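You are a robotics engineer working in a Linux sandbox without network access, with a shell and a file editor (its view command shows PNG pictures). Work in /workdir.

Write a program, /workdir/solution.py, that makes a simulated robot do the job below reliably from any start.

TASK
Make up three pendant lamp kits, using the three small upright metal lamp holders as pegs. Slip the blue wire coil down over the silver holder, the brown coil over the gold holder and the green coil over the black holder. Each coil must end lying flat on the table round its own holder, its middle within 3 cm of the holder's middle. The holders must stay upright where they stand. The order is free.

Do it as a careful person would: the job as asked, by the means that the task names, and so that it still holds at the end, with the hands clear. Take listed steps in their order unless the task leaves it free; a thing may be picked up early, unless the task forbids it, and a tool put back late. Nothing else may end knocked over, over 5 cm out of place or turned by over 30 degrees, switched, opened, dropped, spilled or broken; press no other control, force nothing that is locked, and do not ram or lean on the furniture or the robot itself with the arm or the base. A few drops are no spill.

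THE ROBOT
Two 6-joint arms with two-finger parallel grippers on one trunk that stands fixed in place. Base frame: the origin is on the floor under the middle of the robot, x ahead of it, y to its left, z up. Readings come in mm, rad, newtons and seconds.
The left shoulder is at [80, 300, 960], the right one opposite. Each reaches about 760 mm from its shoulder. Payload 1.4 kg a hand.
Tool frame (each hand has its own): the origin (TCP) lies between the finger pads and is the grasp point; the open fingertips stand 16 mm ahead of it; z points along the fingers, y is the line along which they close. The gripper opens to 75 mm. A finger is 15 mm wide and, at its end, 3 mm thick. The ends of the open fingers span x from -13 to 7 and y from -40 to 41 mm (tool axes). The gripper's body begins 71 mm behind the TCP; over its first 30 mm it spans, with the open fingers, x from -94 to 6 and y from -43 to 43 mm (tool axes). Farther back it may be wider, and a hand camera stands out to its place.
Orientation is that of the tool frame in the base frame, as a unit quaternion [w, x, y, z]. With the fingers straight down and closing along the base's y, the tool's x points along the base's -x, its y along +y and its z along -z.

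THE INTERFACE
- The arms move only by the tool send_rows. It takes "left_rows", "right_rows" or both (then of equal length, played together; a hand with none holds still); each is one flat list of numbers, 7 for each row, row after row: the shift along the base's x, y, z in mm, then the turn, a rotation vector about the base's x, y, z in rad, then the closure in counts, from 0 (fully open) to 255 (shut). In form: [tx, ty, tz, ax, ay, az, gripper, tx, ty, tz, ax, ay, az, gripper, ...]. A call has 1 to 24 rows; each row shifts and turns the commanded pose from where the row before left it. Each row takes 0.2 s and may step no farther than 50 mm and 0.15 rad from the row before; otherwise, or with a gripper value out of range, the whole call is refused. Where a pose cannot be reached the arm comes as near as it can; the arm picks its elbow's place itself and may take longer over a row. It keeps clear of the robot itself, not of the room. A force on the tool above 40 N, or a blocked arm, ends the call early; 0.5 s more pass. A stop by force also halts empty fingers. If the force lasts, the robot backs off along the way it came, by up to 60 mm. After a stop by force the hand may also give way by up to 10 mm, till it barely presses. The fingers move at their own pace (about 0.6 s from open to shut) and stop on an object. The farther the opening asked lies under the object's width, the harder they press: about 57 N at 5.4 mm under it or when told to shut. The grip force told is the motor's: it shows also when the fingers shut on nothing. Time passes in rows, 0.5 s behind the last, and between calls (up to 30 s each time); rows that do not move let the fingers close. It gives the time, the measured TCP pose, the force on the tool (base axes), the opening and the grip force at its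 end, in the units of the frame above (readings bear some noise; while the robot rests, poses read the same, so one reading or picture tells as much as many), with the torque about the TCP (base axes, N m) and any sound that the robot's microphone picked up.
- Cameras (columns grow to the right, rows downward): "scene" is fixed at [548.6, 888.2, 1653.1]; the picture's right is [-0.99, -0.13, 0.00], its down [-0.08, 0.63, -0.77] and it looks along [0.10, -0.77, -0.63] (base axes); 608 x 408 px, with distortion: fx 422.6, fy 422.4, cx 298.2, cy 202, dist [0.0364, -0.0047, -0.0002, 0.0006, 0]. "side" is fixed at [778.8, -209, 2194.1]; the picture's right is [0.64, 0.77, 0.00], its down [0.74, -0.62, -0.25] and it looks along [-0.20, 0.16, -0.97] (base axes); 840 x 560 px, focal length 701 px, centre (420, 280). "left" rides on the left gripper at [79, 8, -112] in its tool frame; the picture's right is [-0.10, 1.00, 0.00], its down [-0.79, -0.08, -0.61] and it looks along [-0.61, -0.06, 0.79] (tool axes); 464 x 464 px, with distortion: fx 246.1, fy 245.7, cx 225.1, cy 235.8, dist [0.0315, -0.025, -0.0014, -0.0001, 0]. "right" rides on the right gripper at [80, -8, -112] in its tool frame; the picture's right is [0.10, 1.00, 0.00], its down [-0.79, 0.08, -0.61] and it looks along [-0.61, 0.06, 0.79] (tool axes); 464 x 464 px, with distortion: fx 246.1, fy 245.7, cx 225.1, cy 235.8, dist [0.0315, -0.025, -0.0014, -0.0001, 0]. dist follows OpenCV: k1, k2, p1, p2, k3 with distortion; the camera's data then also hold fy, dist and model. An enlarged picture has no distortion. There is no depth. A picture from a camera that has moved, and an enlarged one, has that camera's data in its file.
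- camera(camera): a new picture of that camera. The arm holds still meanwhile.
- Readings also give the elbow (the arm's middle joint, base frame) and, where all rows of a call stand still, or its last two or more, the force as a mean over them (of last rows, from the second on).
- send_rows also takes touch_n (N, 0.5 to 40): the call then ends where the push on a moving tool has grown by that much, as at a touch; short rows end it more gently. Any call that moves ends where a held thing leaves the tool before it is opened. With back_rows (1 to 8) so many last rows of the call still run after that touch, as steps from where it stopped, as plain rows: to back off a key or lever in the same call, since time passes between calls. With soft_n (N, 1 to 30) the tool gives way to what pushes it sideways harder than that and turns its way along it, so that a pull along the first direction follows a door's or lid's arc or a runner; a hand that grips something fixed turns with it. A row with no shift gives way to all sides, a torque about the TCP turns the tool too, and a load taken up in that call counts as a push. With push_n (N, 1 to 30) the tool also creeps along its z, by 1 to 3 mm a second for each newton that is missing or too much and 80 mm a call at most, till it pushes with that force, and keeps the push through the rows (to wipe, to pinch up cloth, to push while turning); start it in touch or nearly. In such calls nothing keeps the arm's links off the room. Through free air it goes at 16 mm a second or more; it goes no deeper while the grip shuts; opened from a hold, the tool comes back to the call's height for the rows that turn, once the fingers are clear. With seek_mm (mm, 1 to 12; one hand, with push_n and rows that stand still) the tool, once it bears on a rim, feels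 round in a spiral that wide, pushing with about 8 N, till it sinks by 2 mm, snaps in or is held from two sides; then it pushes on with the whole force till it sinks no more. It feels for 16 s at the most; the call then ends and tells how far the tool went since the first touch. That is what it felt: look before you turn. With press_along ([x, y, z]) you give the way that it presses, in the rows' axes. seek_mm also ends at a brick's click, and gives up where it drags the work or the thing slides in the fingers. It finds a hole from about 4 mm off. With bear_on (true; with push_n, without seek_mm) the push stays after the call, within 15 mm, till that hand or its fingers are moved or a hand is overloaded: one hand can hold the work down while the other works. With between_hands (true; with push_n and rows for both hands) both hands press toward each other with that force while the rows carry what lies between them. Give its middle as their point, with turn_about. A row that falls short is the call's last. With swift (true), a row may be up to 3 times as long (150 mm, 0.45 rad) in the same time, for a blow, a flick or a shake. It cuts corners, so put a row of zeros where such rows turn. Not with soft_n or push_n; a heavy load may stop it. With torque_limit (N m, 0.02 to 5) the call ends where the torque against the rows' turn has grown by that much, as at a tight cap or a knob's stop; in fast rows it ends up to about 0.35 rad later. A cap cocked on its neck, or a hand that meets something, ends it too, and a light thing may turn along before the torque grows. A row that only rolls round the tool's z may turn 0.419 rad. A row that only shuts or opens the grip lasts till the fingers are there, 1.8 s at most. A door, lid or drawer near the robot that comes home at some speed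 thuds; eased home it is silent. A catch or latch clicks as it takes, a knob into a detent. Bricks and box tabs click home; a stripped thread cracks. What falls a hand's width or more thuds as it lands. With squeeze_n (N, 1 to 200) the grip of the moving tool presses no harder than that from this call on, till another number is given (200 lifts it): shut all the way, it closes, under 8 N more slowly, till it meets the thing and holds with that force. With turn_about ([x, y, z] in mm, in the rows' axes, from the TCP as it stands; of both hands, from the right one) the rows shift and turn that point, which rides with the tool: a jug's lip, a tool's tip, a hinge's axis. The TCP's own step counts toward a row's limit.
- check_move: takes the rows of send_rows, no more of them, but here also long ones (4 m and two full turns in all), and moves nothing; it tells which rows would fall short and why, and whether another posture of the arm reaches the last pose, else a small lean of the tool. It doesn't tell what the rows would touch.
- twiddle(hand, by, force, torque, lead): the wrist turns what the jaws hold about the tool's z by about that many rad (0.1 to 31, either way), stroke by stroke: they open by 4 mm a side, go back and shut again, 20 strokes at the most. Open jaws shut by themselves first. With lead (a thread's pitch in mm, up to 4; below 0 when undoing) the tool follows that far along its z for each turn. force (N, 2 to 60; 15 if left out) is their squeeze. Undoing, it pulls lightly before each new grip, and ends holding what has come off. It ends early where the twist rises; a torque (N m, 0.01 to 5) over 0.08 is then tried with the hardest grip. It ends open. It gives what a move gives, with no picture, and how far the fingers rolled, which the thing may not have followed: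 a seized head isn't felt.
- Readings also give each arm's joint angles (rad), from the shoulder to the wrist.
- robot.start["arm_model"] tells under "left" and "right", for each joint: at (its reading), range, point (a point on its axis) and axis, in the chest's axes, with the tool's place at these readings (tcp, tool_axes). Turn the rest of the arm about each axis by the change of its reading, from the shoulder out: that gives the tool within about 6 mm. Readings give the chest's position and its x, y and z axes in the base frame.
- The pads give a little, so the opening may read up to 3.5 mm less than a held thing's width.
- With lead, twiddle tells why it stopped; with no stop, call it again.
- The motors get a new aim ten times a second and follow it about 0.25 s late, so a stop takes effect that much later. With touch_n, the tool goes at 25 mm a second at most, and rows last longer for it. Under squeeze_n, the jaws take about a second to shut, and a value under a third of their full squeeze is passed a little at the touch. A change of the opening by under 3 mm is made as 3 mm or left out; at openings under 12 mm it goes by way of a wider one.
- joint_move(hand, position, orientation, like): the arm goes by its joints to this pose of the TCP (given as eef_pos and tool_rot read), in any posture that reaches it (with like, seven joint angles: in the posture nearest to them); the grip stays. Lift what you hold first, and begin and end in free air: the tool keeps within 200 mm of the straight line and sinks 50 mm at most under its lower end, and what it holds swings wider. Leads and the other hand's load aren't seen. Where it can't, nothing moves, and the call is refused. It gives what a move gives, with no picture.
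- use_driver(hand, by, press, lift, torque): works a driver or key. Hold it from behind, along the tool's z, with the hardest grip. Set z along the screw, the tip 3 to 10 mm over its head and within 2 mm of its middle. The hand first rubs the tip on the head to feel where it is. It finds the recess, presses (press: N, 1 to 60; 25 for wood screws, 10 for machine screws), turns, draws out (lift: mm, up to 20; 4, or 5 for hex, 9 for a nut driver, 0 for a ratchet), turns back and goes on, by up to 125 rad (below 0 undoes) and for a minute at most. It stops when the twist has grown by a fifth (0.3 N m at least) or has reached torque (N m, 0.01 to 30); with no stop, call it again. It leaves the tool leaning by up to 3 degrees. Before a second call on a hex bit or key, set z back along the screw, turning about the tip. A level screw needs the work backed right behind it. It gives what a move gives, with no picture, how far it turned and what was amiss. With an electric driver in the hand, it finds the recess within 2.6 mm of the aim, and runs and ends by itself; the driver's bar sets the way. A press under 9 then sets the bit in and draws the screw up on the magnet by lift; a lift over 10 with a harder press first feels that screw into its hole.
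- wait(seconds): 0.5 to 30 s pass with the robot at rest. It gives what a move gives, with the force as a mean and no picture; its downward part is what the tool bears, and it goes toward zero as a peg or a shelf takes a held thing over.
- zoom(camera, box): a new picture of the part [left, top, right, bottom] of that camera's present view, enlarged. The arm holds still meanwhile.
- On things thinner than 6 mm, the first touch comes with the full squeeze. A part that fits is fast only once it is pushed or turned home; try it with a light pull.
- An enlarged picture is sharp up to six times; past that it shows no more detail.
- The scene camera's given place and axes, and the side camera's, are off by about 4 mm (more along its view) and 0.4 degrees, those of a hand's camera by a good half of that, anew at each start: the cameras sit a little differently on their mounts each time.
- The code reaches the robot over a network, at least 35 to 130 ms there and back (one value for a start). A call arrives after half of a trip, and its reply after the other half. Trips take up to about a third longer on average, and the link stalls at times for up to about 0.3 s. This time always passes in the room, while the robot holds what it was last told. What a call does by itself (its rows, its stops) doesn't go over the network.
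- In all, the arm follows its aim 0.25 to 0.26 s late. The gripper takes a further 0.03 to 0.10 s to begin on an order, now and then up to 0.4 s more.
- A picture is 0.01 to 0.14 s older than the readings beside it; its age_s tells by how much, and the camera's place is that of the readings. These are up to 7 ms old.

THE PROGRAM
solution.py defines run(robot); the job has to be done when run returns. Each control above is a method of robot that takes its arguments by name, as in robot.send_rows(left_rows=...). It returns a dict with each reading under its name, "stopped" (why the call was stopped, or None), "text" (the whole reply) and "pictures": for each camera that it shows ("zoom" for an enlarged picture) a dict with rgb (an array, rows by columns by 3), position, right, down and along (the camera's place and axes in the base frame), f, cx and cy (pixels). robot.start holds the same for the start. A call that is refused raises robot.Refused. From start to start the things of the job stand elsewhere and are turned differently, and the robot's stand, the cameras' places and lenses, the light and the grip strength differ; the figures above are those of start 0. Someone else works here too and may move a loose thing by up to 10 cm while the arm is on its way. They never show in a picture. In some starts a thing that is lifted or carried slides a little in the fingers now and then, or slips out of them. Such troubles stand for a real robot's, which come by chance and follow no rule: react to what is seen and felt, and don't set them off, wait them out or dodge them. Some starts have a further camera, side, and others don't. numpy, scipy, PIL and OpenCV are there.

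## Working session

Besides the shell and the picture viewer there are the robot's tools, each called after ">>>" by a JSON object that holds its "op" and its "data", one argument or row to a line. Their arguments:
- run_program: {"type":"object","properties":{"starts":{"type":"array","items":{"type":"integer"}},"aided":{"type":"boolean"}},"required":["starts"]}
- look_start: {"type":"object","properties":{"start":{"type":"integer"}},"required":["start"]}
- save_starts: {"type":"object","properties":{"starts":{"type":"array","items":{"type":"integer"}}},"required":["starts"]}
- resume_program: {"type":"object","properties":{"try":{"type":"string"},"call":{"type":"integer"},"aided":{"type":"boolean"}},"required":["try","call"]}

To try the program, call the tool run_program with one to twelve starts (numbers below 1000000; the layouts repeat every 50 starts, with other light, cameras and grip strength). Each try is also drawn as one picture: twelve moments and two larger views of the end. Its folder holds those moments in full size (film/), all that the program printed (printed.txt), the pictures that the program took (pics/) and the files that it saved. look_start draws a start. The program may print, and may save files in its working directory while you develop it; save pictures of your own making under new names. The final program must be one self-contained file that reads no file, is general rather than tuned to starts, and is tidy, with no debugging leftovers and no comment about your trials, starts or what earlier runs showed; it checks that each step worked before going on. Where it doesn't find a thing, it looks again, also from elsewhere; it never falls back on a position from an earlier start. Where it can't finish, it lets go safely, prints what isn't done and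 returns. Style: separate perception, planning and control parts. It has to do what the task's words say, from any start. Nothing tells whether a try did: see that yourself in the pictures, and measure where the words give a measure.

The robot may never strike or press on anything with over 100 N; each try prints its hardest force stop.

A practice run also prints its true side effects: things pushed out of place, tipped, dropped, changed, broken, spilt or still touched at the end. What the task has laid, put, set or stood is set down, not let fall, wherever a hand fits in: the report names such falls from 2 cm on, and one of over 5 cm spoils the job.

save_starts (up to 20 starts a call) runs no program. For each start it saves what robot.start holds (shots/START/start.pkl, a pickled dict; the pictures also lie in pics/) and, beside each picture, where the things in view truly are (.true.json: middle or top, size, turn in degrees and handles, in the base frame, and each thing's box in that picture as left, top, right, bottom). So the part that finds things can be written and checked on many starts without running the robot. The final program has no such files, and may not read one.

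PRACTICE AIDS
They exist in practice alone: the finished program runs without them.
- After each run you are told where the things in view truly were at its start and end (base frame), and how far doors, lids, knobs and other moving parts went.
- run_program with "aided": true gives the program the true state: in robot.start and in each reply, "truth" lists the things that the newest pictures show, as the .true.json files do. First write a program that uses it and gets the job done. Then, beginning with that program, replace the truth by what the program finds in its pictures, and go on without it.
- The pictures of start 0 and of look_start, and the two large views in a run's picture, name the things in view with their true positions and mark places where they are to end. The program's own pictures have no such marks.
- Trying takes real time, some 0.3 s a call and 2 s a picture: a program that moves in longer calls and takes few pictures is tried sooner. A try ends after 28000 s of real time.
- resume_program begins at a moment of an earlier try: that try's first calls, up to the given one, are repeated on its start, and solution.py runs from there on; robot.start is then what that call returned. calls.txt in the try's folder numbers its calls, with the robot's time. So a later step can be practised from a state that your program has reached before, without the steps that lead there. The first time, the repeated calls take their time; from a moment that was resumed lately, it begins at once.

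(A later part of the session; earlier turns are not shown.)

>>> {"op": "run_program", "data": {
  "starts": [50,52,53,54,55,56,57,58,59,60,63,68],
  "aided": true
}}

```text
start 50: the program ran to its end; ended at 37 s after 36 calls; force stops 0; side effects: none; picture: runs/005_start50/film.png
truly, at the start (base frame, mm): wire coil middle [559.0, 102.0, 895.0], turned 177.0 degrees; store table top [680.0, -100.0, 880.0], turned -90.0 degrees; wire coil middle [487.0, -95.0, 895.0], turned -98.0 degrees; wire coil middle [507.0, -322.0, 895.0], turned 107.0 degrees; lamp holder middle [643.0, -334.0, 911.0], turned -180.0 degrees; lamp holder middle [613.0, -76.0, 911.0], turned -180.0 degrees; lamp holder middle [698.0, 96.0, 911.0], turned -180.0 degrees
truly, at the end (base frame, mm): wire coil middle [559.0, 102.0, 895.0], turned 177.0 degrees; store table top [680.0, -100.0, 880.0], turned -90.0 degrees; wire coil middle [487.0, -95.0, 895.0], turned -98.0 degrees; wire coil middle [507.0, -322.0, 895.0], turned 107.0 degrees; lamp holder middle [643.0, -334.0, 911.0], turned -180.0 degrees; lamp holder middle [613.0, -76.0, 911.0], turned -180.0 degrees
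[]
mid left t 13.5 cmd [459.   102.   993.28] err [-0.1  -0.3  -5.28] rot [ 0.81  0.51 -0.16] F [6.6, -4.6, 2.4] gap 60.1 gf 0.0 q [0.471, 0.456, 0.0, 1.243, 1.019, 1.616, 0.079] stop None []
home left t 15.3 cmd [ 306.3  302.6 1000. ] err [3.2 0.5 0.2] rot [ 0.11 -0.12  0.11] F [-1.3, -1.7, -0.9] gap 60.1 gf 0.2 q [-0.005, 0.077, 0.0, 1.663, 1.395, 1.581, -0.005] stop None []
hover right t 17.3 cmd [ 456.31 -281.31  979.  ] err [-0.91 -2.79  1.7 ] rot [-0.17 -0.44 -0.61] F [4.0, 0.4, 1.5] gap 60.1 gf 0.0 q [0.08, 0.524, 0.0, 1.143, 1.374, 1.477, -0.801] stop None []
mid right t 19.6 cmd [ 403.09 -325.31  984.  ] err [ 0.31  1.81 -1.5 ] rot [0.21 0.51 0.88] F [6.8, -0.5, 2.7] gap 60.1 gf 0.0 q [-0.073, 0.049, 0.0, 1.78, 0.887, 1.553, -0.033] stop None []
hover right t 21.2 cmd [ 469.71 -375.24  979.  ] err [-0.01  1.24  3.2 ] rot [ 0.01 -0.6   0.63] F [-10.3, 2.2, -3.6] gap 60.1 gf 0.1 q [-0.202, 0.661, 0.0, 0.918, 1.442, 1.613, 0.394] stop None []
hover right t 22.9 cmd [ 444.81 -362.74  983.14] err [-0.31  1.54 -2.14] rot [0.3  0.47 0.36] F [6.1, -1.7, 1.7] gap 60.1 gf 0.0 q [-0.25, 0.035, 0.0, 1.883, 0.639, 1.555, 0.836] stop None []
mid right t 25.2 cmd [ 407.   -322.    993.14] err [-1.    0.   -1.34] rot [ 0.43 -0.22 -0.71] F [-4.8, -1.3, -1.1] gap 60.1 gf 0.2 q [-0.068, 0.045, 0.0, 1.749, 0.908, 1.562, -0.002] stop None []
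hover right t 26.6 cmd [ 464.64 -156.03  979.  ] err [-1.24 -1.27  3.7 ] rot [ 0.22 -0.37  0.36] F [-10.0, -3.5, -4.3] gap 60.1 gf 0.0 q [0.325, 0.628, 0.0, 0.967, 1.379, 1.693, 0.66] stop None []
mid right t 28.6 cmd [ 389.79 -145.41  984.  ] err [ 0.31 -1.59 -2.7 ] rot [-0.23  0.72 -0.8 ] F [4.4, 2.9, 2.1] gap 60.1 gf 0.0 q [0.433, 0.126, 0.0, 1.7, 0.894, 1.569, 0.0] stop None []
hover right t 30.6 cmd [423.14 -82.89 979.  ] err [-0.24 -2.41  1.3 ] rot [ 0.02 -0.24 -0.53] F [2.6, -0.3, 0.4] gap 60.1 gf 0.0 q [0.529, 0.539, 0.0, 1.117, 1.295, 1.367, -0.826] stop None []
hover right t 32.4 cmd [409.43 -98.63 983.56] err [ 0.57 -0.47 -3.16] rot [ 0.13  0.88 -0.35] F [5.5, 3.9, 1.6] gap 60.1 gf 0.1 q [0.691, 0.098, 0.0, 1.852, 0.635, 1.759, -1.021] stop None []
mid right t 34.9 cmd [387.   -95.   993.56] err [-0.5   0.4  -1.06] rot [-0.31 -0.43  0.2 ] F [-2.0, -1.2, -2.5] gap 60.1 gf 0.1 q [0.574, 0.195, 0.0, 1.576, 0.932, 1.63, 0.108] stop None []
home right t 36.5 cmd [ 307.9 -299.9 1000. ] err [ 1.9  0.  -0.5] rot [ 0.    0.11 -0.12] F [6.0, 1.6, 2.0] gap 60.1 gf 0.0 q [0.007, 0.075, 0.0, 1.669, 1.389, 1.58, -0.002] stop None []

start 52: the program ran to its end; ended at 40 s after 36 calls; force stops 0; side effects: none; picture: runs/005_start52/film.png
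truly, at the start (base frame, mm): wire coil middle [464.0, 222.0, 895.0], turned -93.0 degrees; store table top [630.0, -50.0, 880.0], turned -90.0 degrees; wire coil middle [488.0, -32.0, 895.0], turned -167.0 degrees; wire coil middle [477.0, -256.0, 895.0], turned 73.0 degrees; lamp holder middle [626.0, -379.0, 911.0], turned -180.0 degrees; lamp holder middle [722.0, 321.0, 911.0], turned -180.0 degrees
truly, at the end (base frame, mm): wire coil middle [525.0, 276.0, 895.0], turned -93.0 degrees; store table top [630.0, -50.0, 880.0], turned -90.0 degrees; wire coil middle [488.0, -32.0, 895.0], turned -167.0 degrees; wire coil middle [477.0, -256.0, 895.0], turned 73.0 degrees; lamp holder middle [626.0, -379.0, 911.0], turned -180.0 degrees; lamp holder middle [722.0, 321.0, 911.0], turned -180.0 degrees
mid left t 15.3 cmd [364.   222.   993.21] err [-0.6   2.2  -1.31] rot [ 0.05 -0.29  0.5 ] F [-2.3, 2.1, -1.0] gap 60.1 gf 0.2 q [0.253, -0.084, 0.0, 1.874, 0.909, 1.602, 0.063] stop None []
home left t 16.7 cmd [ 306.5  298.2 1000. ] err [-2.7 -1.5 -0.7] rot [ 0.23 -0.12  0.12] F [-2.7, -1.5, -3.3] gap 60.1 gf 0.0 q [0.012, 0.056, 0.0, 1.691, 1.389, 1.569, 0.003] stop None []
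hover right t 19.3 cmd [ 413.76 -240.99  979.  ] err [-3.06 -2.71 -0.4 ] rot [-0.26  0.16 -0.72] F [-5.4, -0.5, -1.4] gap 60.1 gf 0.1 q [0.094, 0.246, 0.0, 1.539, 1.216, 1.196, -1.203] stop None []
mid right t 21.8 cmd [ 362.75 -277.78  984.  ] err [ 1.15  1.08 -0.8 ] rot [0.18 0.39 0.49] F [0.5, 1.2, 0.2] gap 60.1 gf 0.0 q [0.07, -0.105, 0.0, 1.925, 0.892, 1.548, -0.038] stop None []
hover right t 23.9 cmd [ 431.08 -302.    979.  ] err [-1.18  1.    1.7 ] rot [ 0.31 -0.54  0.59] F [-4.9, 0.9, -3.2] gap 60.1 gf 0.2 q [-0.045, 0.412, 0.0, 1.307, 1.318, 1.651, 0.726] stop None []
hover right t 25.4 cmd [ 418.06 -301.64  983.18] err [ 0.34 -0.86 -2.18] rot [-0.47  0.66  0.3 ] F [5.6, 0.4, 0.3] gap 60.1 gf 0.0 q [-0.237, 0.185, 0.0, 1.691, 0.988, 1.237, 0.717] stop None []
mid right t 27.8 cmd [ 377.   -256.    993.18] err [ 0.3  -1.5  -0.98] rot [ 0.35  0.51 -0.29] F [6.2, -0.1, 3.1] gap 60.1 gf 0.1 q [0.133, -0.044, 0.0, 1.833, 0.925, 1.578, 0.031] stop None []
hover right t 29.4 cmd [474.16 -95.51 979.  ] err [-0.16 -2.59  0.9 ] rot [0.36 0.01 0.04] F [-9.2, -7.1, -5.3] gap 60.1 gf 0.0 q [0.461, 0.712, 0.0, 0.843, 1.344, 1.751, 0.654] stop None []
mid right t 31.3 cmd [397.84 -92.85 984.  ] err [ 2.26 -2.45 -2.8 ] rot [-0.24  0.44 -0.44] F [4.1, 0.6, 0.6] gap 60.1 gf 0.1 q [0.541, 0.25, 0.0, 1.552, 0.913, 1.566, -0.007] stop None []
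hover right t 33.4 cmd [423.23 -26.53 979.  ] err [ 0.17 -2.37  3.4 ] rot [-0.07 -0.59 -0.66] F [-4.4, -2.8, -1.7] gap 60.1 gf 0.1 q [0.635, 0.698, 0.0, 0.853, 1.386, 1.363, -0.82] stop None []
hover right t 35.4 cmd [409.39 -46.57 983.58] err [ 0.31 -0.43 -3.58] rot [-0.36  0.7  -0.24] F [0.5, -0.3, 0.4] gap 60.1 gf 0.2 q [0.817, 0.166, 0.0, 1.827, 0.531, 1.847, -1.061] stop None []
mid right t 38.2 cmd [388.   -32.   993.58] err [-1.5   0.1   1.32] rot [-0.33 -0.36  0.45] F [-7.2, -5.8, -3.9] gap 60.1 gf 0.0 q [0.7, 0.346, 0.0, 1.375, 0.986, 1.634, 0.117] stop None []
home right t 40.2 cmd [ 307.1 -300.2 1000. ] err [ 2.5  0.2 -0.9] rot [ 0.11 -0.11 -0.  ] F [4.0, 0.3, 1.4] gap 60.1 gf 0.0 q [-0.003, 0.077, 0.0, 1.669, 1.389, 1.564, -0.003] stop None []

start 53: the program ran to its end; ended at 40 s after 36 calls; force stops 0; side effects: none; picture: runs/005_start53/film.png
truly, at the start (base frame, mm): wire coil middle [521.0, 274.0, 895.0], turned 60.0 degrees; store table top [680.0, -100.0, 880.0], turned -90.0 degrees; wire coil middle [467.0, -84.0, 895.0], turned 99.0 degrees; wire coil middle [452.0, -311.0, 895.0], turned -19.0 degrees; lamp holder middle [627.0, -77.0, 911.0], turned -180.0 degrees; lamp holder middle [749.0, 253.0, 911.0], turned -180.0 degrees
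truly, at the end (base frame, mm): wire coil middle [521.0, 274.0, 895.0], turned 60.0 degrees; store table top [680.0, -100.0, 880.0], turned -90.0 degrees; wire coil middle [467.0, -84.0, 895.0], turned 99.0 degrees; wire coil middle [452.0, -311.0, 895.0], turned -19.0 degrees; lamp holder middle [627.0, -77.0, 911.0], turned -180.0 degrees
p None []
mid left t 15.3 cmd [421.  274.  993.6] err [ 1.5 -0.2 -1.7] rot [ 0.37  0.03 -0.55] F [4.4, 0.1, 2.5] gap 60.0 gf 0.1 q [0.075, 0.113, 0.0, 1.676, 0.918, 1.58, 0.005] stop None []
home left t 16.7 cmd [ 305.5  300.8 1000. ] err [ 0.9 -2.6  0.8] rot [ 0.11 -0.34 -0.23] F [-3.0, -1.0, -1.4] gap 60.0 gf 0.1 q [0.005, 0.066, 0.0, 1.672, 1.396, 1.569, 0.003] stop None []
hover right t 18.9 cmd [ 395.63 -278.64  979.  ] err [-2.33  0.34  1.4 ] rot [-0.3   0.23 -0.31] F [0.6, 0.8, 0.9] gap 60.0 gf 0.0 q [0.044, 0.169, 0.0, 1.621, 1.18, 1.311, -0.979] stop None []
mid right t 21.1 cmd [ 331.56 -296.92  984.  ] err [1.74 0.62 0.3 ] rot [0.06 0.04 0.81] F [4.1, -2.1, 3.4] gap 60.0 gf 0.0 q [0.016, -0.23, 0.0, 2.026, 0.911, 1.583, 0.028] stop None []
hover right t 23.9 cmd [ 387.45 -318.6   979.  ] err [-1.35  0.2   0.5 ] rot [-0.45  0.01  0.5 ] F [0.2, 0.8, 0.3] gap 60.0 gf 0.0 q [-0.154, 0.234, 0.0, 1.557, 1.335, 1.632, 1.292] stop None []
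hover right t 25.5 cmd [ 384.31 -341.1   983.08] err [ 1.59 -1.3  -0.18] rot [ 0.49  0.24 -0.41] F [2.8, -0.9, 1.8] gap 60.0 gf 0.1 q [-0.133, -0.246, 0.0, 2.136, 0.648, 1.791, 1.07] stop None []
mid right t 28.0 cmd [ 352.   -311.    993.08] err [-1.1  -2.5  -1.38] rot [-0.09 -0.29 -0.63] F [-3.8, -0.8, -3.1] gap 60.0 gf 0.0 q [-0.047, -0.166, 0.0, 1.948, 0.92, 1.569, -0.009] stop None []
hover right t 30.0 cmd [ 413.43 -120.81  979.  ] err [-0.93 -2.59  1.2 ] rot [ 0.3  -0.07 -0.09] F [-7.2, -6.1, -4.0] gap 60.0 gf 0.1 q [0.52, 0.463, 0.0, 1.234, 1.408, 1.957, 1.484] stop None []
mid right t 32.9 cmd [ 356.78 -119.09  984.  ] err [ 2.42 -1.01 -1.3 ] rot [-0.47  0.04 -0.78] F [5.2, 2.0, 2.9] gap 60.0 gf 0.0 q [0.552, 0.063, 0.0, 1.765, 0.885, 1.609, 0.068] stop None []
hover right t 34.9 cmd [406.15 -61.14 979.  ] err [ 1.55 -3.16  2.8 ] rot [-0.01 -0.63 -0.45] F [-7.2, -7.0, -3.8] gap 60.0 gf 0.1 q [0.625, 0.649, 0.0, 0.939, 1.426, 1.499, -0.576] stop None []
hover right t 36.1 cmd [398.43 -67.67 982.01] err [ 1.87 -0.33 -2.81] rot [-0.04  0.47 -0.59] F [5.0, 4.8, 1.9] gap 60.0 gf 0.2 q [0.723, 0.463, 0.0, 1.271, 1.176, 1.723, -0.635] stop None []
mid right t 38.1 cmd [367.   -84.   992.01] err [ 1.3   0.4  -2.11] rot [-0.38  0.25  0.23] F [4.8, 4.0, 2.1] gap 60.0 gf 0.0 q [0.625, 0.171, 0.0, 1.613, 0.932, 1.63, 0.119] stop None []
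home right t 39.7 cmd [ 306.1 -299.7 1000. ] err [ 0.4  1.6 -0.7] rot [-0.11 -0.23 -0.11] F [-4.0, 1.0, -3.3] gap 60.0 gf 0.0 q [0.01, 0.066, 0.0, 1.681, 1.391, 1.578, 0.005] stop None []

start 54: the program ran to its end; ended at 38 s after 36 calls; force stops 0; side effects: none; picture: runs/005_start54/film.png
truly, at the start (base frame, mm): wire coil middle [475.0, 300.0, 895.0], turned -172.0 degrees; store table top [680.0, -50.0, 880.0], turned -90.0 degrees; wire coil middle [512.0, -13.0, 895.0], turned -171.0 degrees; wire coil middle [533.0, -256.0, 895.0], turned 109.0 degrees; lamp holder middle [610.0, 278.0, 911.0], turned -180.0 degrees; lamp holder middle [733.0, -230.0, 911.0], turned -180.0 degrees
truly, at the end (base frame, mm): wire coil middle [475.0, 300.0, 895.0], turned -172.0 degrees; store table top [680.0, -50.0, 880.0], turned -90.0 degrees; wire coil middle [512.0, -13.0, 895.0], turned -171.0 degrees; wire coil middle [533.0, -256.0, 895.0], turned 109.0 degrees; lamp holder middle [610.0, 278.0, 911.0], turned -180.0 degrees; lamp holder middle [733.0, -230.0, 911.0], turned -180.0 degrees
 None []
mid left t 13.9 cmd [375.   300.   993.43] err [-2.5   1.5  -0.53] rot [ 0.12 -0.18  0.5 ] F [-4.9, 0.3, -4.2] gap 60.0 gf 0.0 q [-0.003, -0.082, 0.0, 1.869, 0.916, 1.574, 0.003] stop None []
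hover left t 16.3 cmd [451.43 -36.59 979.  ] err [1.17 1.79 4.4 ] rot [-0.4  -0.73  0.61] F [6.4, -3.9, 4.3] gap 60.0 gf 0.1 q [0.675, 0.84, 0.0, 0.635, 1.251, 1.356, -0.469] stop None []
mid left t 17.9 cmd [429.32  41.72 984.  ] err [-1.42 -0.32 -6.4 ] rot [ 0.42  0.65 -0.65] F [2.0, -1.0, 0.1] gap 60.0 gf 0.0 q [0.613, 0.473, 0.0, 1.26, 0.986, 1.567, -0.005] stop None []
hover left t 19.7 cmd [505.85  51.71 979.  ] err [-2.25 -1.21  2.  ] rot [-0.18 -0.25 -0.45] F [-5.0, 4.5, -2.5] gap 60.0 gf 0.0 q [0.579, 0.642, 0.0, 1.019, 0.988, 1.922, 0.578] stop None []
hover left t 21.3 cmd [494.84  60.87 983.39] err [ 0.66  0.63 -4.39] rot [ 0.72  0.21 -0.41] F [1.4, -0.8, 0.1] gap 60.0 gf 0.0 q [0.351, 0.628, 0.0, 1.087, 0.988, 1.279, 0.684] stop None []
mid left t 23.3 cmd [412.   -13.   993.39] err [ 1.2  -0.7  -9.59] rot [0.24 0.75 0.27] F [-0.4, 0.1, -1.8] gap 60.0 gf 0.0 q [0.733, 0.583, 0.0, 1.066, 1.073, 1.623, 0.122] stop None []
home left t 25.4 cmd [ 306.5  300.6 1000. ] err [ 3.3  0.  -1.1] rot [-0.    0.    0.11] F [5.0, -1.2, 2.9] gap 60.0 gf 0.0 q [-0.005, 0.079, 0.0, 1.669, 1.389, 1.566, -0.005] stop None []
hover right t 27.4 cmd [ 485.22 -300.07  979.  ] err [-3.52 -0.03  2.9 ] rot [0.12 0.09 0.18] F [-5.5, -1.5, -0.2] gap 60.0 gf 0.1 q [0.058, 0.422, 0.0, 1.307, 1.119, 1.908, 0.829] stop None []
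mid right t 29.4 cmd [ 416.92 -281.77  984.  ] err [ 0.78  0.17 -1.4 ] rot [-0.17  0.59 -0.41] F [5.2, 0.8, 0.2] gap 60.0 gf 0.0 q [0.051, 0.101, 0.0, 1.723, 0.892, 1.559, -0.033] stop None []
hover right t 32.2 cmd [ 468.1  -252.36  979.  ] err [-0.3  -1.74  1.4 ] rot [-0.32 -0.61 -0.36] F [-6.8, 0.8, -3.8] gap 60.0 gf 0.1 q [0.021, 0.513, 0.0, 1.169, 1.405, 1.093, -1.478] stop None []
hover right t 34.4 cmd [ 487.88 -196.27  983.24] err [-0.38 -1.73  1.36] rot [ 0.22 -0.04  0.35] F [-2.7, -1.7, -1.6] gap 60.0 gf 0.0 q [0.394, 0.389, 0.0, 1.417, 0.887, 1.902, -0.407] stop None []
mid right t 36.2 cmd [ 433.   -256.    993.24] err [ 1.9   0.6  -2.24] rot [-0.27  0.25  0.61] F [5.5, 1.0, 2.1] gap 60.0 gf 0.0 q [0.122, 0.171, 0.0, 1.609, 0.929, 1.583, 0.016] stop None []
home right t 37.5 cmd [ 309.  -302.4 1000. ] err [ 2.5 -0.9 -2.5] rot [-0.11  0.11 -0.35] F [7.2, 1.2, 3.5] gap 60.0 gf 0.0 q [-0.009, 0.077, 0.0, 1.674, 1.377, 1.578, -0.003] stop None []

start 55: the program ran to its end; ended at 38 s after 36 calls; force stops 0; side effects: none; picture: runs/005_start55/film.png
truly, at the start (base frame, mm): wire coil middle [463.0, 214.0, 895.0], turned 104.0 degrees; store table top [630.0, -50.0, 880.0], turned -90.0 degrees; wire coil middle [442.0, 3.0, 895.0], turned -87.0 degrees; wire coil middle [465.0, -282.0, 895.0], turned 89.0 degrees; lamp holder middle [620.0, -366.0, 911.0], turned -180.0 degrees; lamp holder middle [673.0, 212.0, 911.0], turned -180.0 degrees; lamp holder middle [580.0, 33.0, 911.0], turned -180.0 degrees
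truly, at the end (base frame, mm): wire coil middle [463.0, 214.0, 895.0], turned 104.0 degrees; store table top [630.0, -50.0, 880.0], turned -90.0 degrees; wire coil middle [442.0, 3.0, 895.0], turned -87.0 degrees; wire coil middle [465.0, -282.0, 895.0], turned 89.0 degrees; lamp holder middle [620.0, -366.0, 911.0], turned -180.0 degrees; lamp holder middle [673.0, 212.0, 911.0], turned -180.0 degrees; lamp holder middle [580.0, 33.0, 911.0], turned -180.0 degrees
p None []
mid left t 15.1 cmd [363.   214.   992.03] err [-0.1   1.4  -4.23] rot [0.04 0.39 0.39] F [-3.4, 0.4, -4.4] gap 60.0 gf 0.0 q [0.279, -0.066, 0.0, 1.873, 0.908, 1.602, 0.07] stop None []
hover left t 17.9 cmd [377.59  11.75 979.  ] err [-0.59  2.45  1.1 ] rot [ 0.03 -0.35  0.37] F [-2.3, 2.4, -1.6] gap 60.0 gf 0.1 q [0.646, 0.433, 0.0, 1.307, 1.124, 1.131, -0.993] stop None []
mid left t 20.1 cmd [365.77  76.52 984.  ] err [-1.17 -2.72 -2.6 ] rot [-0.12  0.21 -0.7 ] F [5.7, -4.8, 2.9] gap 60.0 gf 0.2 q [0.634, 0.175, 0.0, 1.646, 0.887, 1.552, -0.033] stop None []
hover left t 21.7 cmd [448.7   67.65 979.  ] err [-3.2  -1.95  1.1 ] rot [-0.37 -0.3  -0.93] F [-2.4, 3.1, -1.7] gap 60.0 gf 0.0 q [0.588, 0.412, 0.0, 1.356, 0.902, 1.791, 0.417] stop None []
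hover left t 23.5 cmd [428.41  80.14 983.59] err [-0.81  0.06 -0.59] rot [ 0.58 -0.37 -0.34] F [1.8, -0.5, 0.9] gap 60.0 gf 0.1 q [0.304, 0.419, 0.0, 1.429, 0.941, 1.075, 0.574] stop None []
mid left t 25.8 cmd [342.     3.   993.59] err [-1.4   0.6  -7.29] rot [-0.22  0.79  0.09] F [-0.2, 0.2, -2.6] gap 60.0 gf 0.1 q [0.82, 0.295, 0.0, 1.473, 0.949, 1.628, 0.152] stop None []
home left t 27.7 cmd [ 307.6  298.4 1000. ] err [-2.3 -0.7 -0.7] rot [-0.   -0.23  0.46] F [-2.3, -0.5, -0.9] gap 60.0 gf 0.1 q [0.007, 0.065, 0.0, 1.681, 1.393, 1.567, 0.0] stop None []
hover right t 29.3 cmd [ 428.78 -335.97  979.  ] err [-1.38  1.87  1.  ] rot [ 0.38 -0.05  0.58] F [-3.4, 1.1, -0.4] gap 60.0 gf 0.1 q [-0.122, 0.419, 0.0, 1.3, 1.3, 1.623, 0.456] stop None []
mid right t 31.1 cmd [ 361.61 -291.32  984.  ] err [ 0.39 -1.68 -0.7 ] rot [-0.07  0.29 -0.69] F [3.2, -0.4, 1.4] gap 60.0 gf 0.1 q [0.023, -0.115, 0.0, 1.936, 0.89, 1.569, -0.009] stop None []
hover right t 33.1 cmd [ 414.31 -241.31  979.  ] err [-1.81 -2.79 -0.2 ] rot [-0.1  -0.37 -0.37] F [-5.2, -0.5, -2.0] gap 60.0 gf 0.1 q [0.119, 0.183, 0.0, 1.625, 1.051, 1.312, -0.733] stop None []
hover right t 34.5 cmd [ 396.12 -254.92  983.07] err [ 0.98 -0.78 -0.77] rot [-0.2   0.47 -0.35] F [5.4, 2.2, 4.0] gap 60.0 gf 0.1 q [0.105, -0.202, 0.0, 2.107, 0.639, 1.286, -1.114] stop None []
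mid right t 37.0 cmd [ 365.   -282.    993.07] err [-1.3   1.3  -1.77] rot [0.13 0.16 0.53] F [2.1, -0.4, 0.8] gap 60.0 gf 0.1 q [0.063, -0.112, 0.0, 1.901, 0.916, 1.573, 0.01] stop None []
home right t 38.4 cmd [ 306.5 -300.  1000. ] err [-1.4  0.8 -0.9] rot [ 0.23 -0.11  0.12] F [-4.8, 0.6, -3.8] gap 60.0 gf 0.1 q [0.005, 0.061, 0.0, 1.686, 1.389, 1.573, -0.005] stop None []

start 56: the program ran to its end; ended at 37 s after 36 calls; force stops 0; side effects: none; picture: runs/005_start56/film.png
truly, at the start (base frame, mm): wire coil middle [479.0, 304.0, 895.0], turned -59.0 degrees; store table top [630.0, -50.0, 880.0], turned -90.0 degrees; wire coil middle [544.0, -50.0, 895.0], turned -163.0 degrees; wire coil middle [458.0, -296.0, 895.0], turned -85.0 degrees; lamp holder middle [690.0, 205.0, 911.0], turned -180.0 degrees
truly, at the end (base frame, mm): wire coil middle [479.0, 304.0, 895.0], turned -59.0 degrees; store table top [630.0, -50.0, 880.0], turned -90.0 degrees; wire coil middle [544.0, -50.0, 895.0], turned -163.0 degrees; wire coil middle [458.0, -296.0, 895.0], turned -85.0 degrees; lamp holder middle [690.0, 205.0, 911.0], turned -180.0 degrees
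id left t 13.8 cmd [379.   304.   992.32] err [ 1.5   1.3  -3.62] rot [-0.11  0.63  0.5 ] F [-2.9, 0.9, -3.6] gap 60.2 gf 0.1 q [-0.017, -0.042, 0.0, 1.847, 0.911, 1.571, 0.002] stop None []
home left t 15.2 cmd [ 306.7  299.8 1000. ] err [0.2 1.4 2. ] rot [-0.   -0.23  0.34] F [-3.6, -0.8, -3.0] gap 60.2 gf 0.1 q [0.0, 0.065, 0.0, 1.67, 1.396, 1.576, -0.003] stop None []
hover right t 17.4 cmd [ 404.6  -258.94  979.  ] err [-0.1   0.64  3.3 ] rot [-0.3  -0.09 -0.41] F [-1.1, 0.4, 0.9] gap 60.2 gf 0.0 q [-0.012, 0.052, 0.0, 1.798, 0.927, 1.098, -0.88] stop None []
mid right t 19.4 cmd [ 344.4  -296.29  984.  ] err [ 2.8  -0.61 -0.3 ] rot [-0.02 -0.29  0.61] F [3.5, -0.6, 1.9] gap 60.2 gf 0.0 q [0.01, -0.183, 0.0, 1.995, 0.888, 1.566, -0.009] stop None []
hover right t 21.6 cmd [ 404.2  -332.47  979.  ] err [-1.7   0.37 -0.8 ] rot [ 0.14 -0.23  0.42] F [-6.3, -0.9, -2.5] gap 60.2 gf 0.0 q [0.021, 0.075, 0.0, 1.773, 0.974, 2.012, 0.918] stop None []
hover right t 23.5 cmd [ 388.1  -331.    983.59] err [ 0.8  -0.2   0.31] rot [ 0.03  0.55 -0.12] F [1.9, 0.1, 1.4] gap 60.2 gf 0.0 q [-0.393, -0.059, 0.0, 2.004, 0.766, 1.152, 0.819] stop None []
mid right t 26.2 cmd [ 358.   -296.    993.59] err [ 0.7  -1.3  -2.59] rot [ 0.31  0.4  -0.37] F [3.9, 0.0, 0.9] gap 60.2 gf 0.0 q [0.007, -0.127, 0.0, 1.915, 0.925, 1.569, 0.007] stop None []
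hover right t 27.9 cmd [ 523.07 -111.54  979.  ] err [-1.27 -0.36  3.1 ] rot [ 0.24 -0.28  0.37] F [-7.3, -4.9, -3.8] gap 60.2 gf 0.1 q [0.424, 0.833, 0.0, 0.637, 1.347, 1.85, 0.702] stop None []
mid right t 29.8 cmd [449.58 -97.45 984.  ] err [ 2.02 -2.65 -2.6 ] rot [-0.55  0.31 -0.64] F [5.2, 3.3, 1.3] gap 60.2 gf 0.2 q [0.475, 0.424, 0.0, 1.316, 0.974, 1.581, 0.007] stop None []
hover right t 31.6 cmd [482.73 -28.31 979.  ] err [ 0.77 -3.89  3.8 ] rot [ 0.21 -0.65 -0.64] F [-6.7, -2.7, -2.4] gap 60.2 gf 0.0 q [0.506, 0.686, 0.0, 0.918, 1.115, 1.243, -0.644] stop None []
hover right t 33.3 cmd [470.28 -29.07 983.48] err [ 0.92 -0.53 -5.58] rot [-0.14  0.9  -0.09] F [1.7, 1.8, 0.9] gap 60.2 gf 0.0 q [0.717, 0.476, 0.0, 1.354, 0.749, 1.799, -0.73] stop None []
mid right t 35.3 cmd [444.   -50.   993.48] err [ 0.6   0.4  -0.88] rot [-0.26 -0.41  0.48] F [-0.7, 0.2, -0.7] gap 60.2 gf 0.1 q [0.586, 0.504, 0.0, 1.157, 1.044, 1.621, 0.089] stop None []
home right t 37.4 cmd [ 306.5 -301.6 1000. ] err [ 3.2 -1.4 -0.3] rot [ 0.    0.11 -0.23] F [2.3, 0.6, 0.2] gap 60.2 gf 0.0 q [-0.01, 0.08, 0.0, 1.663, 1.395, 1.573, -0.009] stop None []

start 57: the program ran to its end; ended at 40 s after 36 calls; force stops 0; side effects: none; picture: runs/005_start57/film.png
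truly, at the start (base frame, mm): wire coil middle [466.0, 340.0, 895.0], turned -166.0 degrees; store table top [630.0, -50.0, 880.0], turned -90.0 degrees; wire coil middle [455.0, 98.0, 895.0], turned -118.0 degrees; wire coil middle [496.0, -303.0, 895.0], turned 96.0 degrees
truly, at the end (base frame, mm): wire coil middle [466.0, 340.0, 895.0], turned -166.0 degrees; store table top [630.0, -50.0, 880.0], turned -90.0 degrees; wire coil middle [455.0, 98.0, 895.0], turned -118.0 degrees; wire coil middle [496.0, -303.0, 895.0], turned 96.0 degrees
e []
mid left t 13.5 cmd [366.  340.  992.9] err [-0.3  0.1 -3.3] rot [ 0.26  0.86 -0.62] F [-1.2, -0.5, -3.3] gap 60.0 gf 0.0 q [-0.131, -0.084, 0.0, 1.88, 0.923, 1.56, -0.04] stop None []
hover left t 16.9 cmd [391.84 113.38 979.  ] err [-0.84  2.62  1.9 ] rot [ 0.22 -0.47  0.55] F [-0.5, -0.9, 0.4] gap 60.0 gf 0.1 q [0.464, 0.367, 0.0, 1.367, 1.312, 1.223, -1.321] stop None []
mid left t 19.5 cmd [352.89 160.65 984.  ] err [-0.99 -1.45 -1.  ] rot [ 0.07  0.72 -0.77] F [1.2, -0.1, 0.5] gap 60.0 gf 0.1 q [0.443, -0.026, 0.0, 1.852, 0.894, 1.55, -0.037] stop None []
hover left t 21.6 cmd [420.75 153.25 979.  ] err [-3.05 -1.25  1.9 ] rot [-0.35 -0.02 -0.6 ] F [-7.4, 2.9, -3.1] gap 60.0 gf 0.1 q [0.387, 0.407, 0.0, 1.311, 1.267, 1.768, 0.918] stop None []
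hover left t 23.2 cmd [395.32 145.6  983.45] err [-0.22 -0.7  -0.25] rot [ 0.43  0.5  -0.44] F [4.6, -1.7, 2.2] gap 60.0 gf 0.0 q [0.239, 0.003, 0.0, 1.923, 0.737, 1.382, 1.182] stop None []
mid left t 25.8 cmd [355.    98.   993.45] err [-1.1   0.4   1.35] rot [-0.35  0.15  0.49] F [-3.8, 3.7, -3.0] gap 60.0 gf 0.1 q [0.611, 0.087, 0.0, 1.691, 0.929, 1.625, 0.136] stop None []
home left t 28.2 cmd [ 255.   480.8 1000. ] err [-0.6 -2.3 -2. ] rot [-0.34 -0.23 -0.12] F [-5.1, -5.1, -2.8] gap 60.0 gf 0.1 q [-0.642, 0.089, 0.0, 1.66, 1.382, 1.574, -0.642] stop None []
hover right t 30.7 cmd [ 438.41 -272.86  979.  ] err [-2.71  1.76  1.6 ] rot [-0.18  0.58  0.05] F [-0.1, -0.3, -0.4] gap 60.0 gf 0.0 q [0.002, 0.284, 0.0, 1.491, 1.154, 1.178, -1.045] stop None []
mid right t 33.1 cmd [ 378.72 -303.15  984.  ] err [ 1.18  1.25 -0.8 ] rot [0.2  0.18 0.57] F [5.0, -0.9, 3.1] gap 60.0 gf 0.0 q [-0.009, -0.049, 0.0, 1.876, 0.883, 1.564, -0.009] stop None []
hover right t 35.3 cmd [ 439.03 -334.29  979.  ] err [-1.03  2.19  0.9 ] rot [ 0.32 -0.45  0.45] F [-5.8, -0.1, -2.7] gap 60.0 gf 0.0 q [-0.075, 0.351, 0.0, 1.395, 1.227, 1.806, 0.967] stop None []
hover right t 37.0 cmd [ 442.51 -357.1   983.42] err [ 0.19 -0.2  -1.22] rot [0.03 0.43 0.02] F [7.2, -0.3, 2.2] gap 60.0 gf 0.1 q [-0.323, 0.075, 0.0, 1.848, 0.66, 1.312, 0.625] stop None []
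mid right t 39.0 cmd [ 396.   -303.    993.42] err [ 0.1  -0.8  -4.42] rot [ 0.71  0.76 -0.14] F [0.3, -0.2, -1.9] gap 60.0 gf 0.0 q [-0.017, 0.021, 0.0, 1.78, 0.918, 1.557, -0.002] stop None []
home right t 40.4 cmd [ 306.4 -299.8 1000. ] err [-0.4  0.3  0.4] rot [ 0.57 -0.11 -0.11] F [-4.0, 0.2, -2.3] gap 60.0 gf 0.0 q [0.0, 0.065, 0.0, 1.677, 1.395, 1.567, -0.007] stop None []

start 58: the program ran to its end; ended at 39 s after 36 calls; force stops 0; side effects: none; picture: runs/005_start58/film.png
truly, at the start (base frame, mm): wire coil middle [540.0, 209.0, 895.0], turned 177.0 degrees; store table top [680.0, -50.0, 880.0], turned -90.0 degrees; wire coil middle [543.0, -26.0, 895.0], turned 0.0 degrees; wire coil middle [474.0, -243.0, 895.0], turned 53.0 degrees; lamp holder middle [710.0, -246.0, 911.0], turned -180.0 degrees; lamp holder middle [713.0, 242.0, 911.0], turned -180.0 degrees
truly, at the end (base frame, mm): wire coil middle [540.0, 209.0, 895.0], turned 177.0 degrees; store table top [680.0, -50.0, 880.0], turned -90.0 degrees; wire coil middle [543.0, -26.0, 895.0], turned 0.0 degrees; wire coil middle [474.0, -243.0, 895.0], turned 53.0 degrees; lamp holder middle [710.0, -246.0, 911.0], turned -180.0 degrees; lamp holder middle [713.0, 242.0, 911.0], turned -180.0 degrees
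] stop None []
mid left t 13.7 cmd [440.   209.   993.47] err [-1.3   0.4   0.63] rot [-0.13 -0.29 -0.46] F [-3.6, -0.2, -0.8] gap 59.9 gf 0.0 q [0.239, 0.208, 0.0, 1.557, 0.935, 1.588, 0.04] stop None []
home left t 15.0 cmd [ 306.2  298.8 1000. ] err [ 3.7  1.2 -0.4] rot [ 0.34 -0.    0.12] F [3.1, -1.5, -0.4] gap 59.9 gf 0.0 q [0.002, 0.08, 0.0, 1.663, 1.393, 1.573, -0.007] stop None []
hover right t 17.6 cmd [ 411.53 -260.96  979.  ] err [-1.03  0.36  1.  ] rot [ 0.26 -0.13  0.21] F [-7.7, -3.7, -2.7] gap 59.9 gf 0.1 q [0.265, 0.284, 0.0, 1.511, 1.332, 2.147, 1.55] stop None []
mid right t 20.4 cmd [ 356.72 -241.49  984.  ] err [1.78 0.09 0.8 ] rot [-0.21 -0.02 -0.01] F [2.1, 0.8, 1.4] gap 59.9 gf 0.1 q [0.202, -0.113, 0.0, 1.929, 0.89, 1.602, 0.059] stop None []
hover right t 22.2 cmd [ 420.8  -205.66  979.  ] err [-1.7   1.46  1.8 ] rot [-0.06 -0.32 -0.46] F [-8.4, 0.5, -3.4] gap 59.9 gf 0.1 q [0.185, 0.152, 0.0, 1.679, 0.929, 1.234, -0.702] stop None []
hover right t 23.5 cmd [ 408.36 -217.37  982.  ] err [ 0.14  0.07 -0.  ] rot [ 0.44  0.76 -0.  ] F [5.0, 0.2, 1.6] gap 59.9 gf 0.1 q [0.19, -0.026, 0.0, 1.899, 0.78, 1.264, -0.995] stop None []
mid right t 25.7 cmd [ 374. -243.  992.] err [-0.7  1.9 -0.8] rot [0.31 0.13 0.81] F [-1.9, 0.3, -2.2] gap 59.9 gf 0.1 q [0.187, -0.056, 0.0, 1.852, 0.911, 1.581, 0.035] stop None []
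hover right t 28.1 cmd [479.63 -11.52 979.  ] err [ 1.27 -4.98  5.3 ] rot [ 0.   -0.68 -0.57] F [-8.2, -3.9, -3.6] gap 59.9 gf 0.0 q [0.513, 0.686, 0.0, 0.927, 1.093, 1.157, -0.731] stop None []
mid right t 30.2 cmd [443.88 -77.06 984.  ] err [ 2.32 -0.34 -3.  ] rot [-0.13  0.23  0.22] F [-0.2, -1.1, -1.7] gap 59.9 gf 0.0 q [0.524, 0.447, 0.0, 1.288, 0.976, 1.573, 0.002] stop None []
hover right t 32.4 cmd [512.51 -83.4  979.  ] err [-0.81 -1.7   3.1 ] rot [ 0.21 -0.4   0.42] F [-4.5, -3.6, -2.3] gap 59.9 gf 0.1 q [0.527, 0.777, 0.0, 0.759, 1.285, 2.028, 0.935] stop None []
hover right t 34.3 cmd [481.78 -74.17 983.58] err [ 1.32 -0.83 -2.78] rot [-0.52  1.    0.34] F [5.6, 3.2, 2.2] gap 59.9 gf 0.0 q [0.578, 0.276, 0.0, 1.67, 0.581, 2.075, 1.48] stop None []
mid right t 37.3 cmd [443.   -26.   993.58] err [ 2.1  -2.6   4.42] rot [ 0.02 -0.66 -0.53] F [-6.0, -5.8, -4.1] gap 59.9 gf 0.0 q [0.623, 0.562, 0.0, 1.049, 1.089, 1.625, 0.105] stop None []
home right t 39.3 cmd [ 308.7 -300.4 1000. ] err [ 0.2  1.4 -0.9] rot [-0.12  0.11  0.11] F [4.9, -0.1, 1.6] gap 59.9 gf 0.0 q [0.002, 0.072, 0.0, 1.674, 1.386, 1.567, 0.0] stop None []

start 59: the program ran to its end; ended at 43 s after 36 calls; force stops 0; side effects: none; picture: runs/005_start59/film.png
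truly, at the start (base frame, mm): wire coil middle [415.0, 199.0, 895.0], turned 87.0 degrees; store table top [580.0, -50.0, 880.0], turned -90.0 degrees; wire coil middle [441.0, -15.0, 895.0], turned 21.0 degrees; wire coil middle [410.0, -240.0, 895.0], turned 82.0 degrees; lamp holder middle [678.0, 227.0, 911.0], turned -180.0 degrees; lamp holder middle [600.0, -11.0, 911.0], turned -180.0 degrees
truly, at the end (base frame, mm): wire coil middle [415.0, 199.0, 895.0], turned 87.0 degrees; store table top [580.0, -50.0, 880.0], turned -90.0 degrees; wire coil middle [441.0, -15.0, 895.0], turned 21.0 degrees; wire coil middle [410.0, -240.0, 895.0], turned 82.0 degrees; lamp holder middle [678.0, 227.0, 911.0], turned -180.0 degrees; lamp holder middle [600.0, -11.0, 911.0], turned -180.0 degrees; lamp holder middle [638.0, -292.0, 911.0], turned -180.0 degrees
5] stop None []
mid left t 15.0 cmd [315.   199.   993.06] err [-1.   -0.2  -2.66] rot [ 0.21 -0.12 -0.55] F [-2.3, 0.4, -1.3] gap 60.0 gf 0.1 q [0.394, -0.23, 0.0, 2.002, 0.934, 1.62, 0.094] stop None []
hover left t 16.8 cmd [407.57  40.74 979.  ] err [0.13 2.56 0.6 ] rot [-0.3   0.24 -0.01] F [-6.4, 8.3, -4.4] gap 60.0 gf 0.1 q [0.766, 0.51, 0.0, 1.208, 1.244, 2.149, 1.253] stop None []
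mid left t 19.4 cmd [346.51  58.95 984.  ] err [ 1.69 -2.75 -0.8 ] rot [-0.26 -0.29  0.3 ] F [3.9, -3.7, 2.0] gap 60.0 gf 0.1 q [0.703, 0.159, 0.0, 1.658, 0.881, 1.58, 0.016] stop None []
hover left t 21.8 cmd [377.92   0.69 979.  ] err [-0.52  2.81  1.8 ] rot [ 0.03 -0.12  0.72] F [-9.4, 8.2, -4.6] gap 60.0 gf 0.2 q [0.754, 0.646, 0.0, 0.942, 1.422, 1.356, -1.033] stop None []
hover left t 23.1 cmd [374.96  13.5  982.52] err [ 1.84  0.4  -2.82] rot [0.05 0.37 0.44] F [6.3, -4.4, 2.0] gap 60.0 gf 0.1 q [0.78, 0.286, 0.0, 1.534, 0.923, 1.44, -1.206] stop None []
mid left t 25.9 cmd [341.   -15.   992.52] err [0.7  2.   1.18] rot [-0.14 -0.39 -0.4 ] F [1.3, 0.5, 0.0] gap 60.0 gf 0.0 q [0.85, 0.337, 0.0, 1.393, 0.974, 1.639, 0.138] stop None []
home left t 28.1 cmd [ 305.5  303.  1000. ] err [ 1.   0.4 -1.7] rot [ 0.   -0.23  0.23] F [-5.9, -1.2, -3.9] gap 60.0 gf 0.0 q [-0.01, 0.066, 0.0, 1.682, 1.388, 1.574, -0.003] stop None []
hover right t 30.5 cmd [ 351.22 -267.75  979.  ] err [-2.92 -0.35 -0.3 ] rot [ 0.34  0.03 -0.01] F [-7.2, -0.2, -3.3] gap 60.0 gf 0.0 q [0.002, 0.108, 0.0, 1.707, 1.3, 1.62, 1.131] stop None []
mid right t 33.2 cmd [ 289.36 -269.03  984.  ] err [-0.46 -0.47  0.4 ] rot [-0.46  0.29 -0.9 ] F [3.1, -0.1, 3.6] gap 60.0 gf 0.1 q [0.136, -0.394, 0.0, 2.136, 0.969, 1.569, -0.019] stop None []
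hover right t 36.3 cmd [ 345.78 -250.03  979.  ] err [-2.08  0.83  0.2 ] rot [-0.23 -0.32 -0.11] F [-5.2, 0.6, -2.0] gap 60.0 gf 0.1 q [0.009, 0.093, 0.0, 1.738, 1.393, 1.028, -1.74] stop None []
hover right t 38.0 cmd [ 335.22 -246.35  983.27] err [-0.32  0.85  0.83] rot [0.07 0.37 0.1 ] F [4.7, 1.3, 2.9] gap 60.0 gf 0.1 q [0.377, -0.361, 0.0, 2.192, 0.846, 1.621, -1.311] stop None []
mid right t 41.0 cmd [ 310.   -240.    993.27] err [-0.8  -0.3  -2.47] rot [-0.52  0.15  0.5 ] F [-0.9, 0.9, -1.6] gap 60.0 gf 0.0 q [0.248, -0.291, 0.0, 2.044, 0.958, 1.606, 0.058] stop None []
home right t 42.8 cmd [ 237.7 -462.3 1000. ] err [-2.4  0.6 -0.6] rot [ 0.34 -0.23  0.12] F [-3.4, 3.4, -3.3] gap 60.0 gf 0.0 q [-0.641, -0.003, 0.0, 1.751, 1.386, 1.564, -0.635] stop None []

start 60: the program ran to its end; ended at 41 s after 36 calls; force stops 0; side effects: none; picture: runs/005_start60/film.png
truly, at the start (base frame, mm): wire coil middle [423.0, 232.0, 895.0], turned -58.0 degrees; store table top [630.0, -50.0, 880.0], turned -90.0 degrees; wire coil middle [485.0, -13.0, 895.0], turned 76.0 degrees; wire coil middle [421.0, -244.0, 895.0], turned 138.0 degrees; lamp holder middle [584.0, 319.0, 911.0], turned -180.0 degrees
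truly, at the end (base frame, mm): wire coil middle [423.0, 232.0, 895.0], turned -58.0 degrees; store table top [630.0, -50.0, 880.0], turned -90.0 degrees; wire coil middle [560.0, -79.0, 895.0], turned 75.0 degrees; wire coil middle [421.0, -244.0, 895.0], turned 138.0 degrees; lamp holder middle [584.0, 319.0, 911.0], turned -180.0 degrees
.475, 0.518] stop None []
mid left t 15.8 cmd [323.  232.  992.7] err [-0.7  0.1 -2.3] rot [-0.29  0.44  0.43] F [0.4, 1.7, -1.1] gap 60.0 gf 0.0 q [0.257, -0.234, 0.0, 2.002, 0.944, 1.597, 0.075] stop None []
hover left t 17.6 cmd [461.1   47.44 979.  ] err [-1.8  -0.94  0.5 ] rot [-0.26  0.19 -0.31] F [-8.1, 7.2, -3.8] gap 60.0 gf 0.0 q [0.59, 0.801, 0.0, 0.689, 1.447, 1.847, 0.932] stop None []
mid left t 19.8 cmd [393.42  61.48 984.  ] err [ 0.48  1.22 -2.2 ] rot [0.48 0.22 0.68] F [6.8, -3.8, 2.3] gap 60.0 gf 0.0 q [0.62, 0.3, 0.0, 1.485, 0.929, 1.574, -0.005] stop None []
hover left t 22.2 cmd [422.36   4.34 979.  ] err [-1.86  1.56  3.4 ] rot [-0.07 -0.58  0.32] F [-9.9, 5.4, -4.0] gap 60.0 gf 0.0 q [0.611, 0.71, 0.0, 0.846, 1.401, 1.129, -1.187] stop None []
hover left t 23.6 cmd [417.36   8.47 982.19] err [-0.46  0.43 -4.19] rot [ 0.17  0.97 -0.38] F [5.1, -4.2, 1.8] gap 60.0 gf 0.0 q [0.778, 0.545, 0.0, 1.159, 1.147, 1.59, -1.126] stop None []
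mid left t 26.3 cmd [385.   -13.   992.19] err [-1.8   0.2  -3.49] rot [ 0.27  0.56 -0.62] F [5.7, -7.4, 3.5] gap 60.0 gf 0.1 q [0.777, 0.475, 0.0, 1.215, 1.03, 1.625, 0.12] stop None []
home left t 29.2 cmd [ 264.3  469.9 1000. ] err [-0.1 -2.1 -0.3] rot [ 0.12 -0.46 -0.11] F [0.4, -1.1, 0.0] gap 60.0 gf 0.0 q [-0.6, 0.084, 0.0, 1.656, 1.377, 1.56, -0.599] stop None []
hover right t 31.0 cmd [ 375.78 -197.31  979.  ] err [-0.48 -2.19  1.  ] rot [ 0.01 -0.13 -0.65] F [-2.5, -1.9, -1.9] gap 60.0 gf 0.1 q [0.358, 0.37, 0.0, 1.382, 1.374, 1.567, -0.401] stop None []
mid right t 32.8 cmd [ 309.54 -243.36  984.  ] err [0.06 1.26 0.4 ] rot [-0.2   0.43  0.42] F [2.9, 2.1, 1.7] gap 60.0 gf 0.0 q [0.237, -0.29, 0.0, 2.066, 0.937, 1.604, 0.07] stop None []
hover right t 35.4 cmd [ 361.88 -271.01  979.  ] err [-0.48  1.11  0.5 ] rot [ 0.24 -0.12  0.62] F [-0.6, 0.6, -0.9] gap 60.0 gf 0.0 q [0.23, 0.038, 0.0, 1.785, 1.201, 2.054, 1.335] stop None []
hover right t 37.2 cmd [ 373.21 -301.26  983.18] err [-0.51  1.16 -0.08] rot [-0.49  0.09 -0.23] F [-5.6, 3.4, -3.8] gap 60.0 gf 0.1 q [-0.262, 0.07, 0.0, 1.806, 1.037, 1.19, 0.487] stop None []
mid right t 39.2 cmd [ 321.   -244.    993.18] err [-0.3  -0.6  -0.78] rot [ 0.04  0.47 -0.7 ] F [3.9, -0.4, 2.8] gap 60.0 gf 0.2 q [0.216, -0.251, 0.0, 2.009, 0.955, 1.599, 0.068] stop None []
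home right t 40.6 cmd [ 299.1 -245.7 1000. ] err [-2.6 -0.2 -0.3] rot [-0.12 -0.23  0.69] F [-4.7, -0.7, -3.5] gap 60.0 gf 0.1 q [0.195, 0.051, 0.0, 1.695, 1.393, 1.576, 0.183] stop None []

start 63: the program ran to its end; ended at 40 s after 36 calls; force stops 0; side effects: none; picture: runs/005_start63/film.png
truly, at the start (base frame, mm): wire coil middle [469.0, 215.0, 895.0], turned -80.0 degrees; store table top [630.0, -150.0, 880.0], turned -90.0 degrees; wire coil middle [398.0, -111.0, 895.0], turned -89.0 degrees; wire coil middle [448.0, -418.0, 895.0], turned 164.0 degrees; lamp holder middle [571.0, 74.0, 911.0], turned -180.0 degrees; lamp holder middle [727.0, -374.0, 911.0], turned -180.0 degrees
truly, at the end (base frame, mm): wire coil middle [469.0, 215.0, 895.0], turned -80.0 degrees; store table top [630.0, -150.0, 880.0], turned -90.0 degrees; wire coil middle [398.0, -111.0, 895.0], turned -89.0 degrees; wire coil middle [424.0, -466.0, 895.0], turned 165.0 degrees; lamp holder middle [571.0, 74.0, 911.0], turned -180.0 degrees; lamp holder middle [727.0, -374.0, 911.0], turned -180.0 degrees
.8 cmd [369.  215.  993.6] err [-0.2 -2.1  0.6] rot [-0.03 -0.33 -0.5 ] F [-0.5, -1.6, -0.8] gap 59.9 gf 0.0 q [0.281, -0.054, 0.0, 1.84, 0.916, 1.6, 0.059] stop None []
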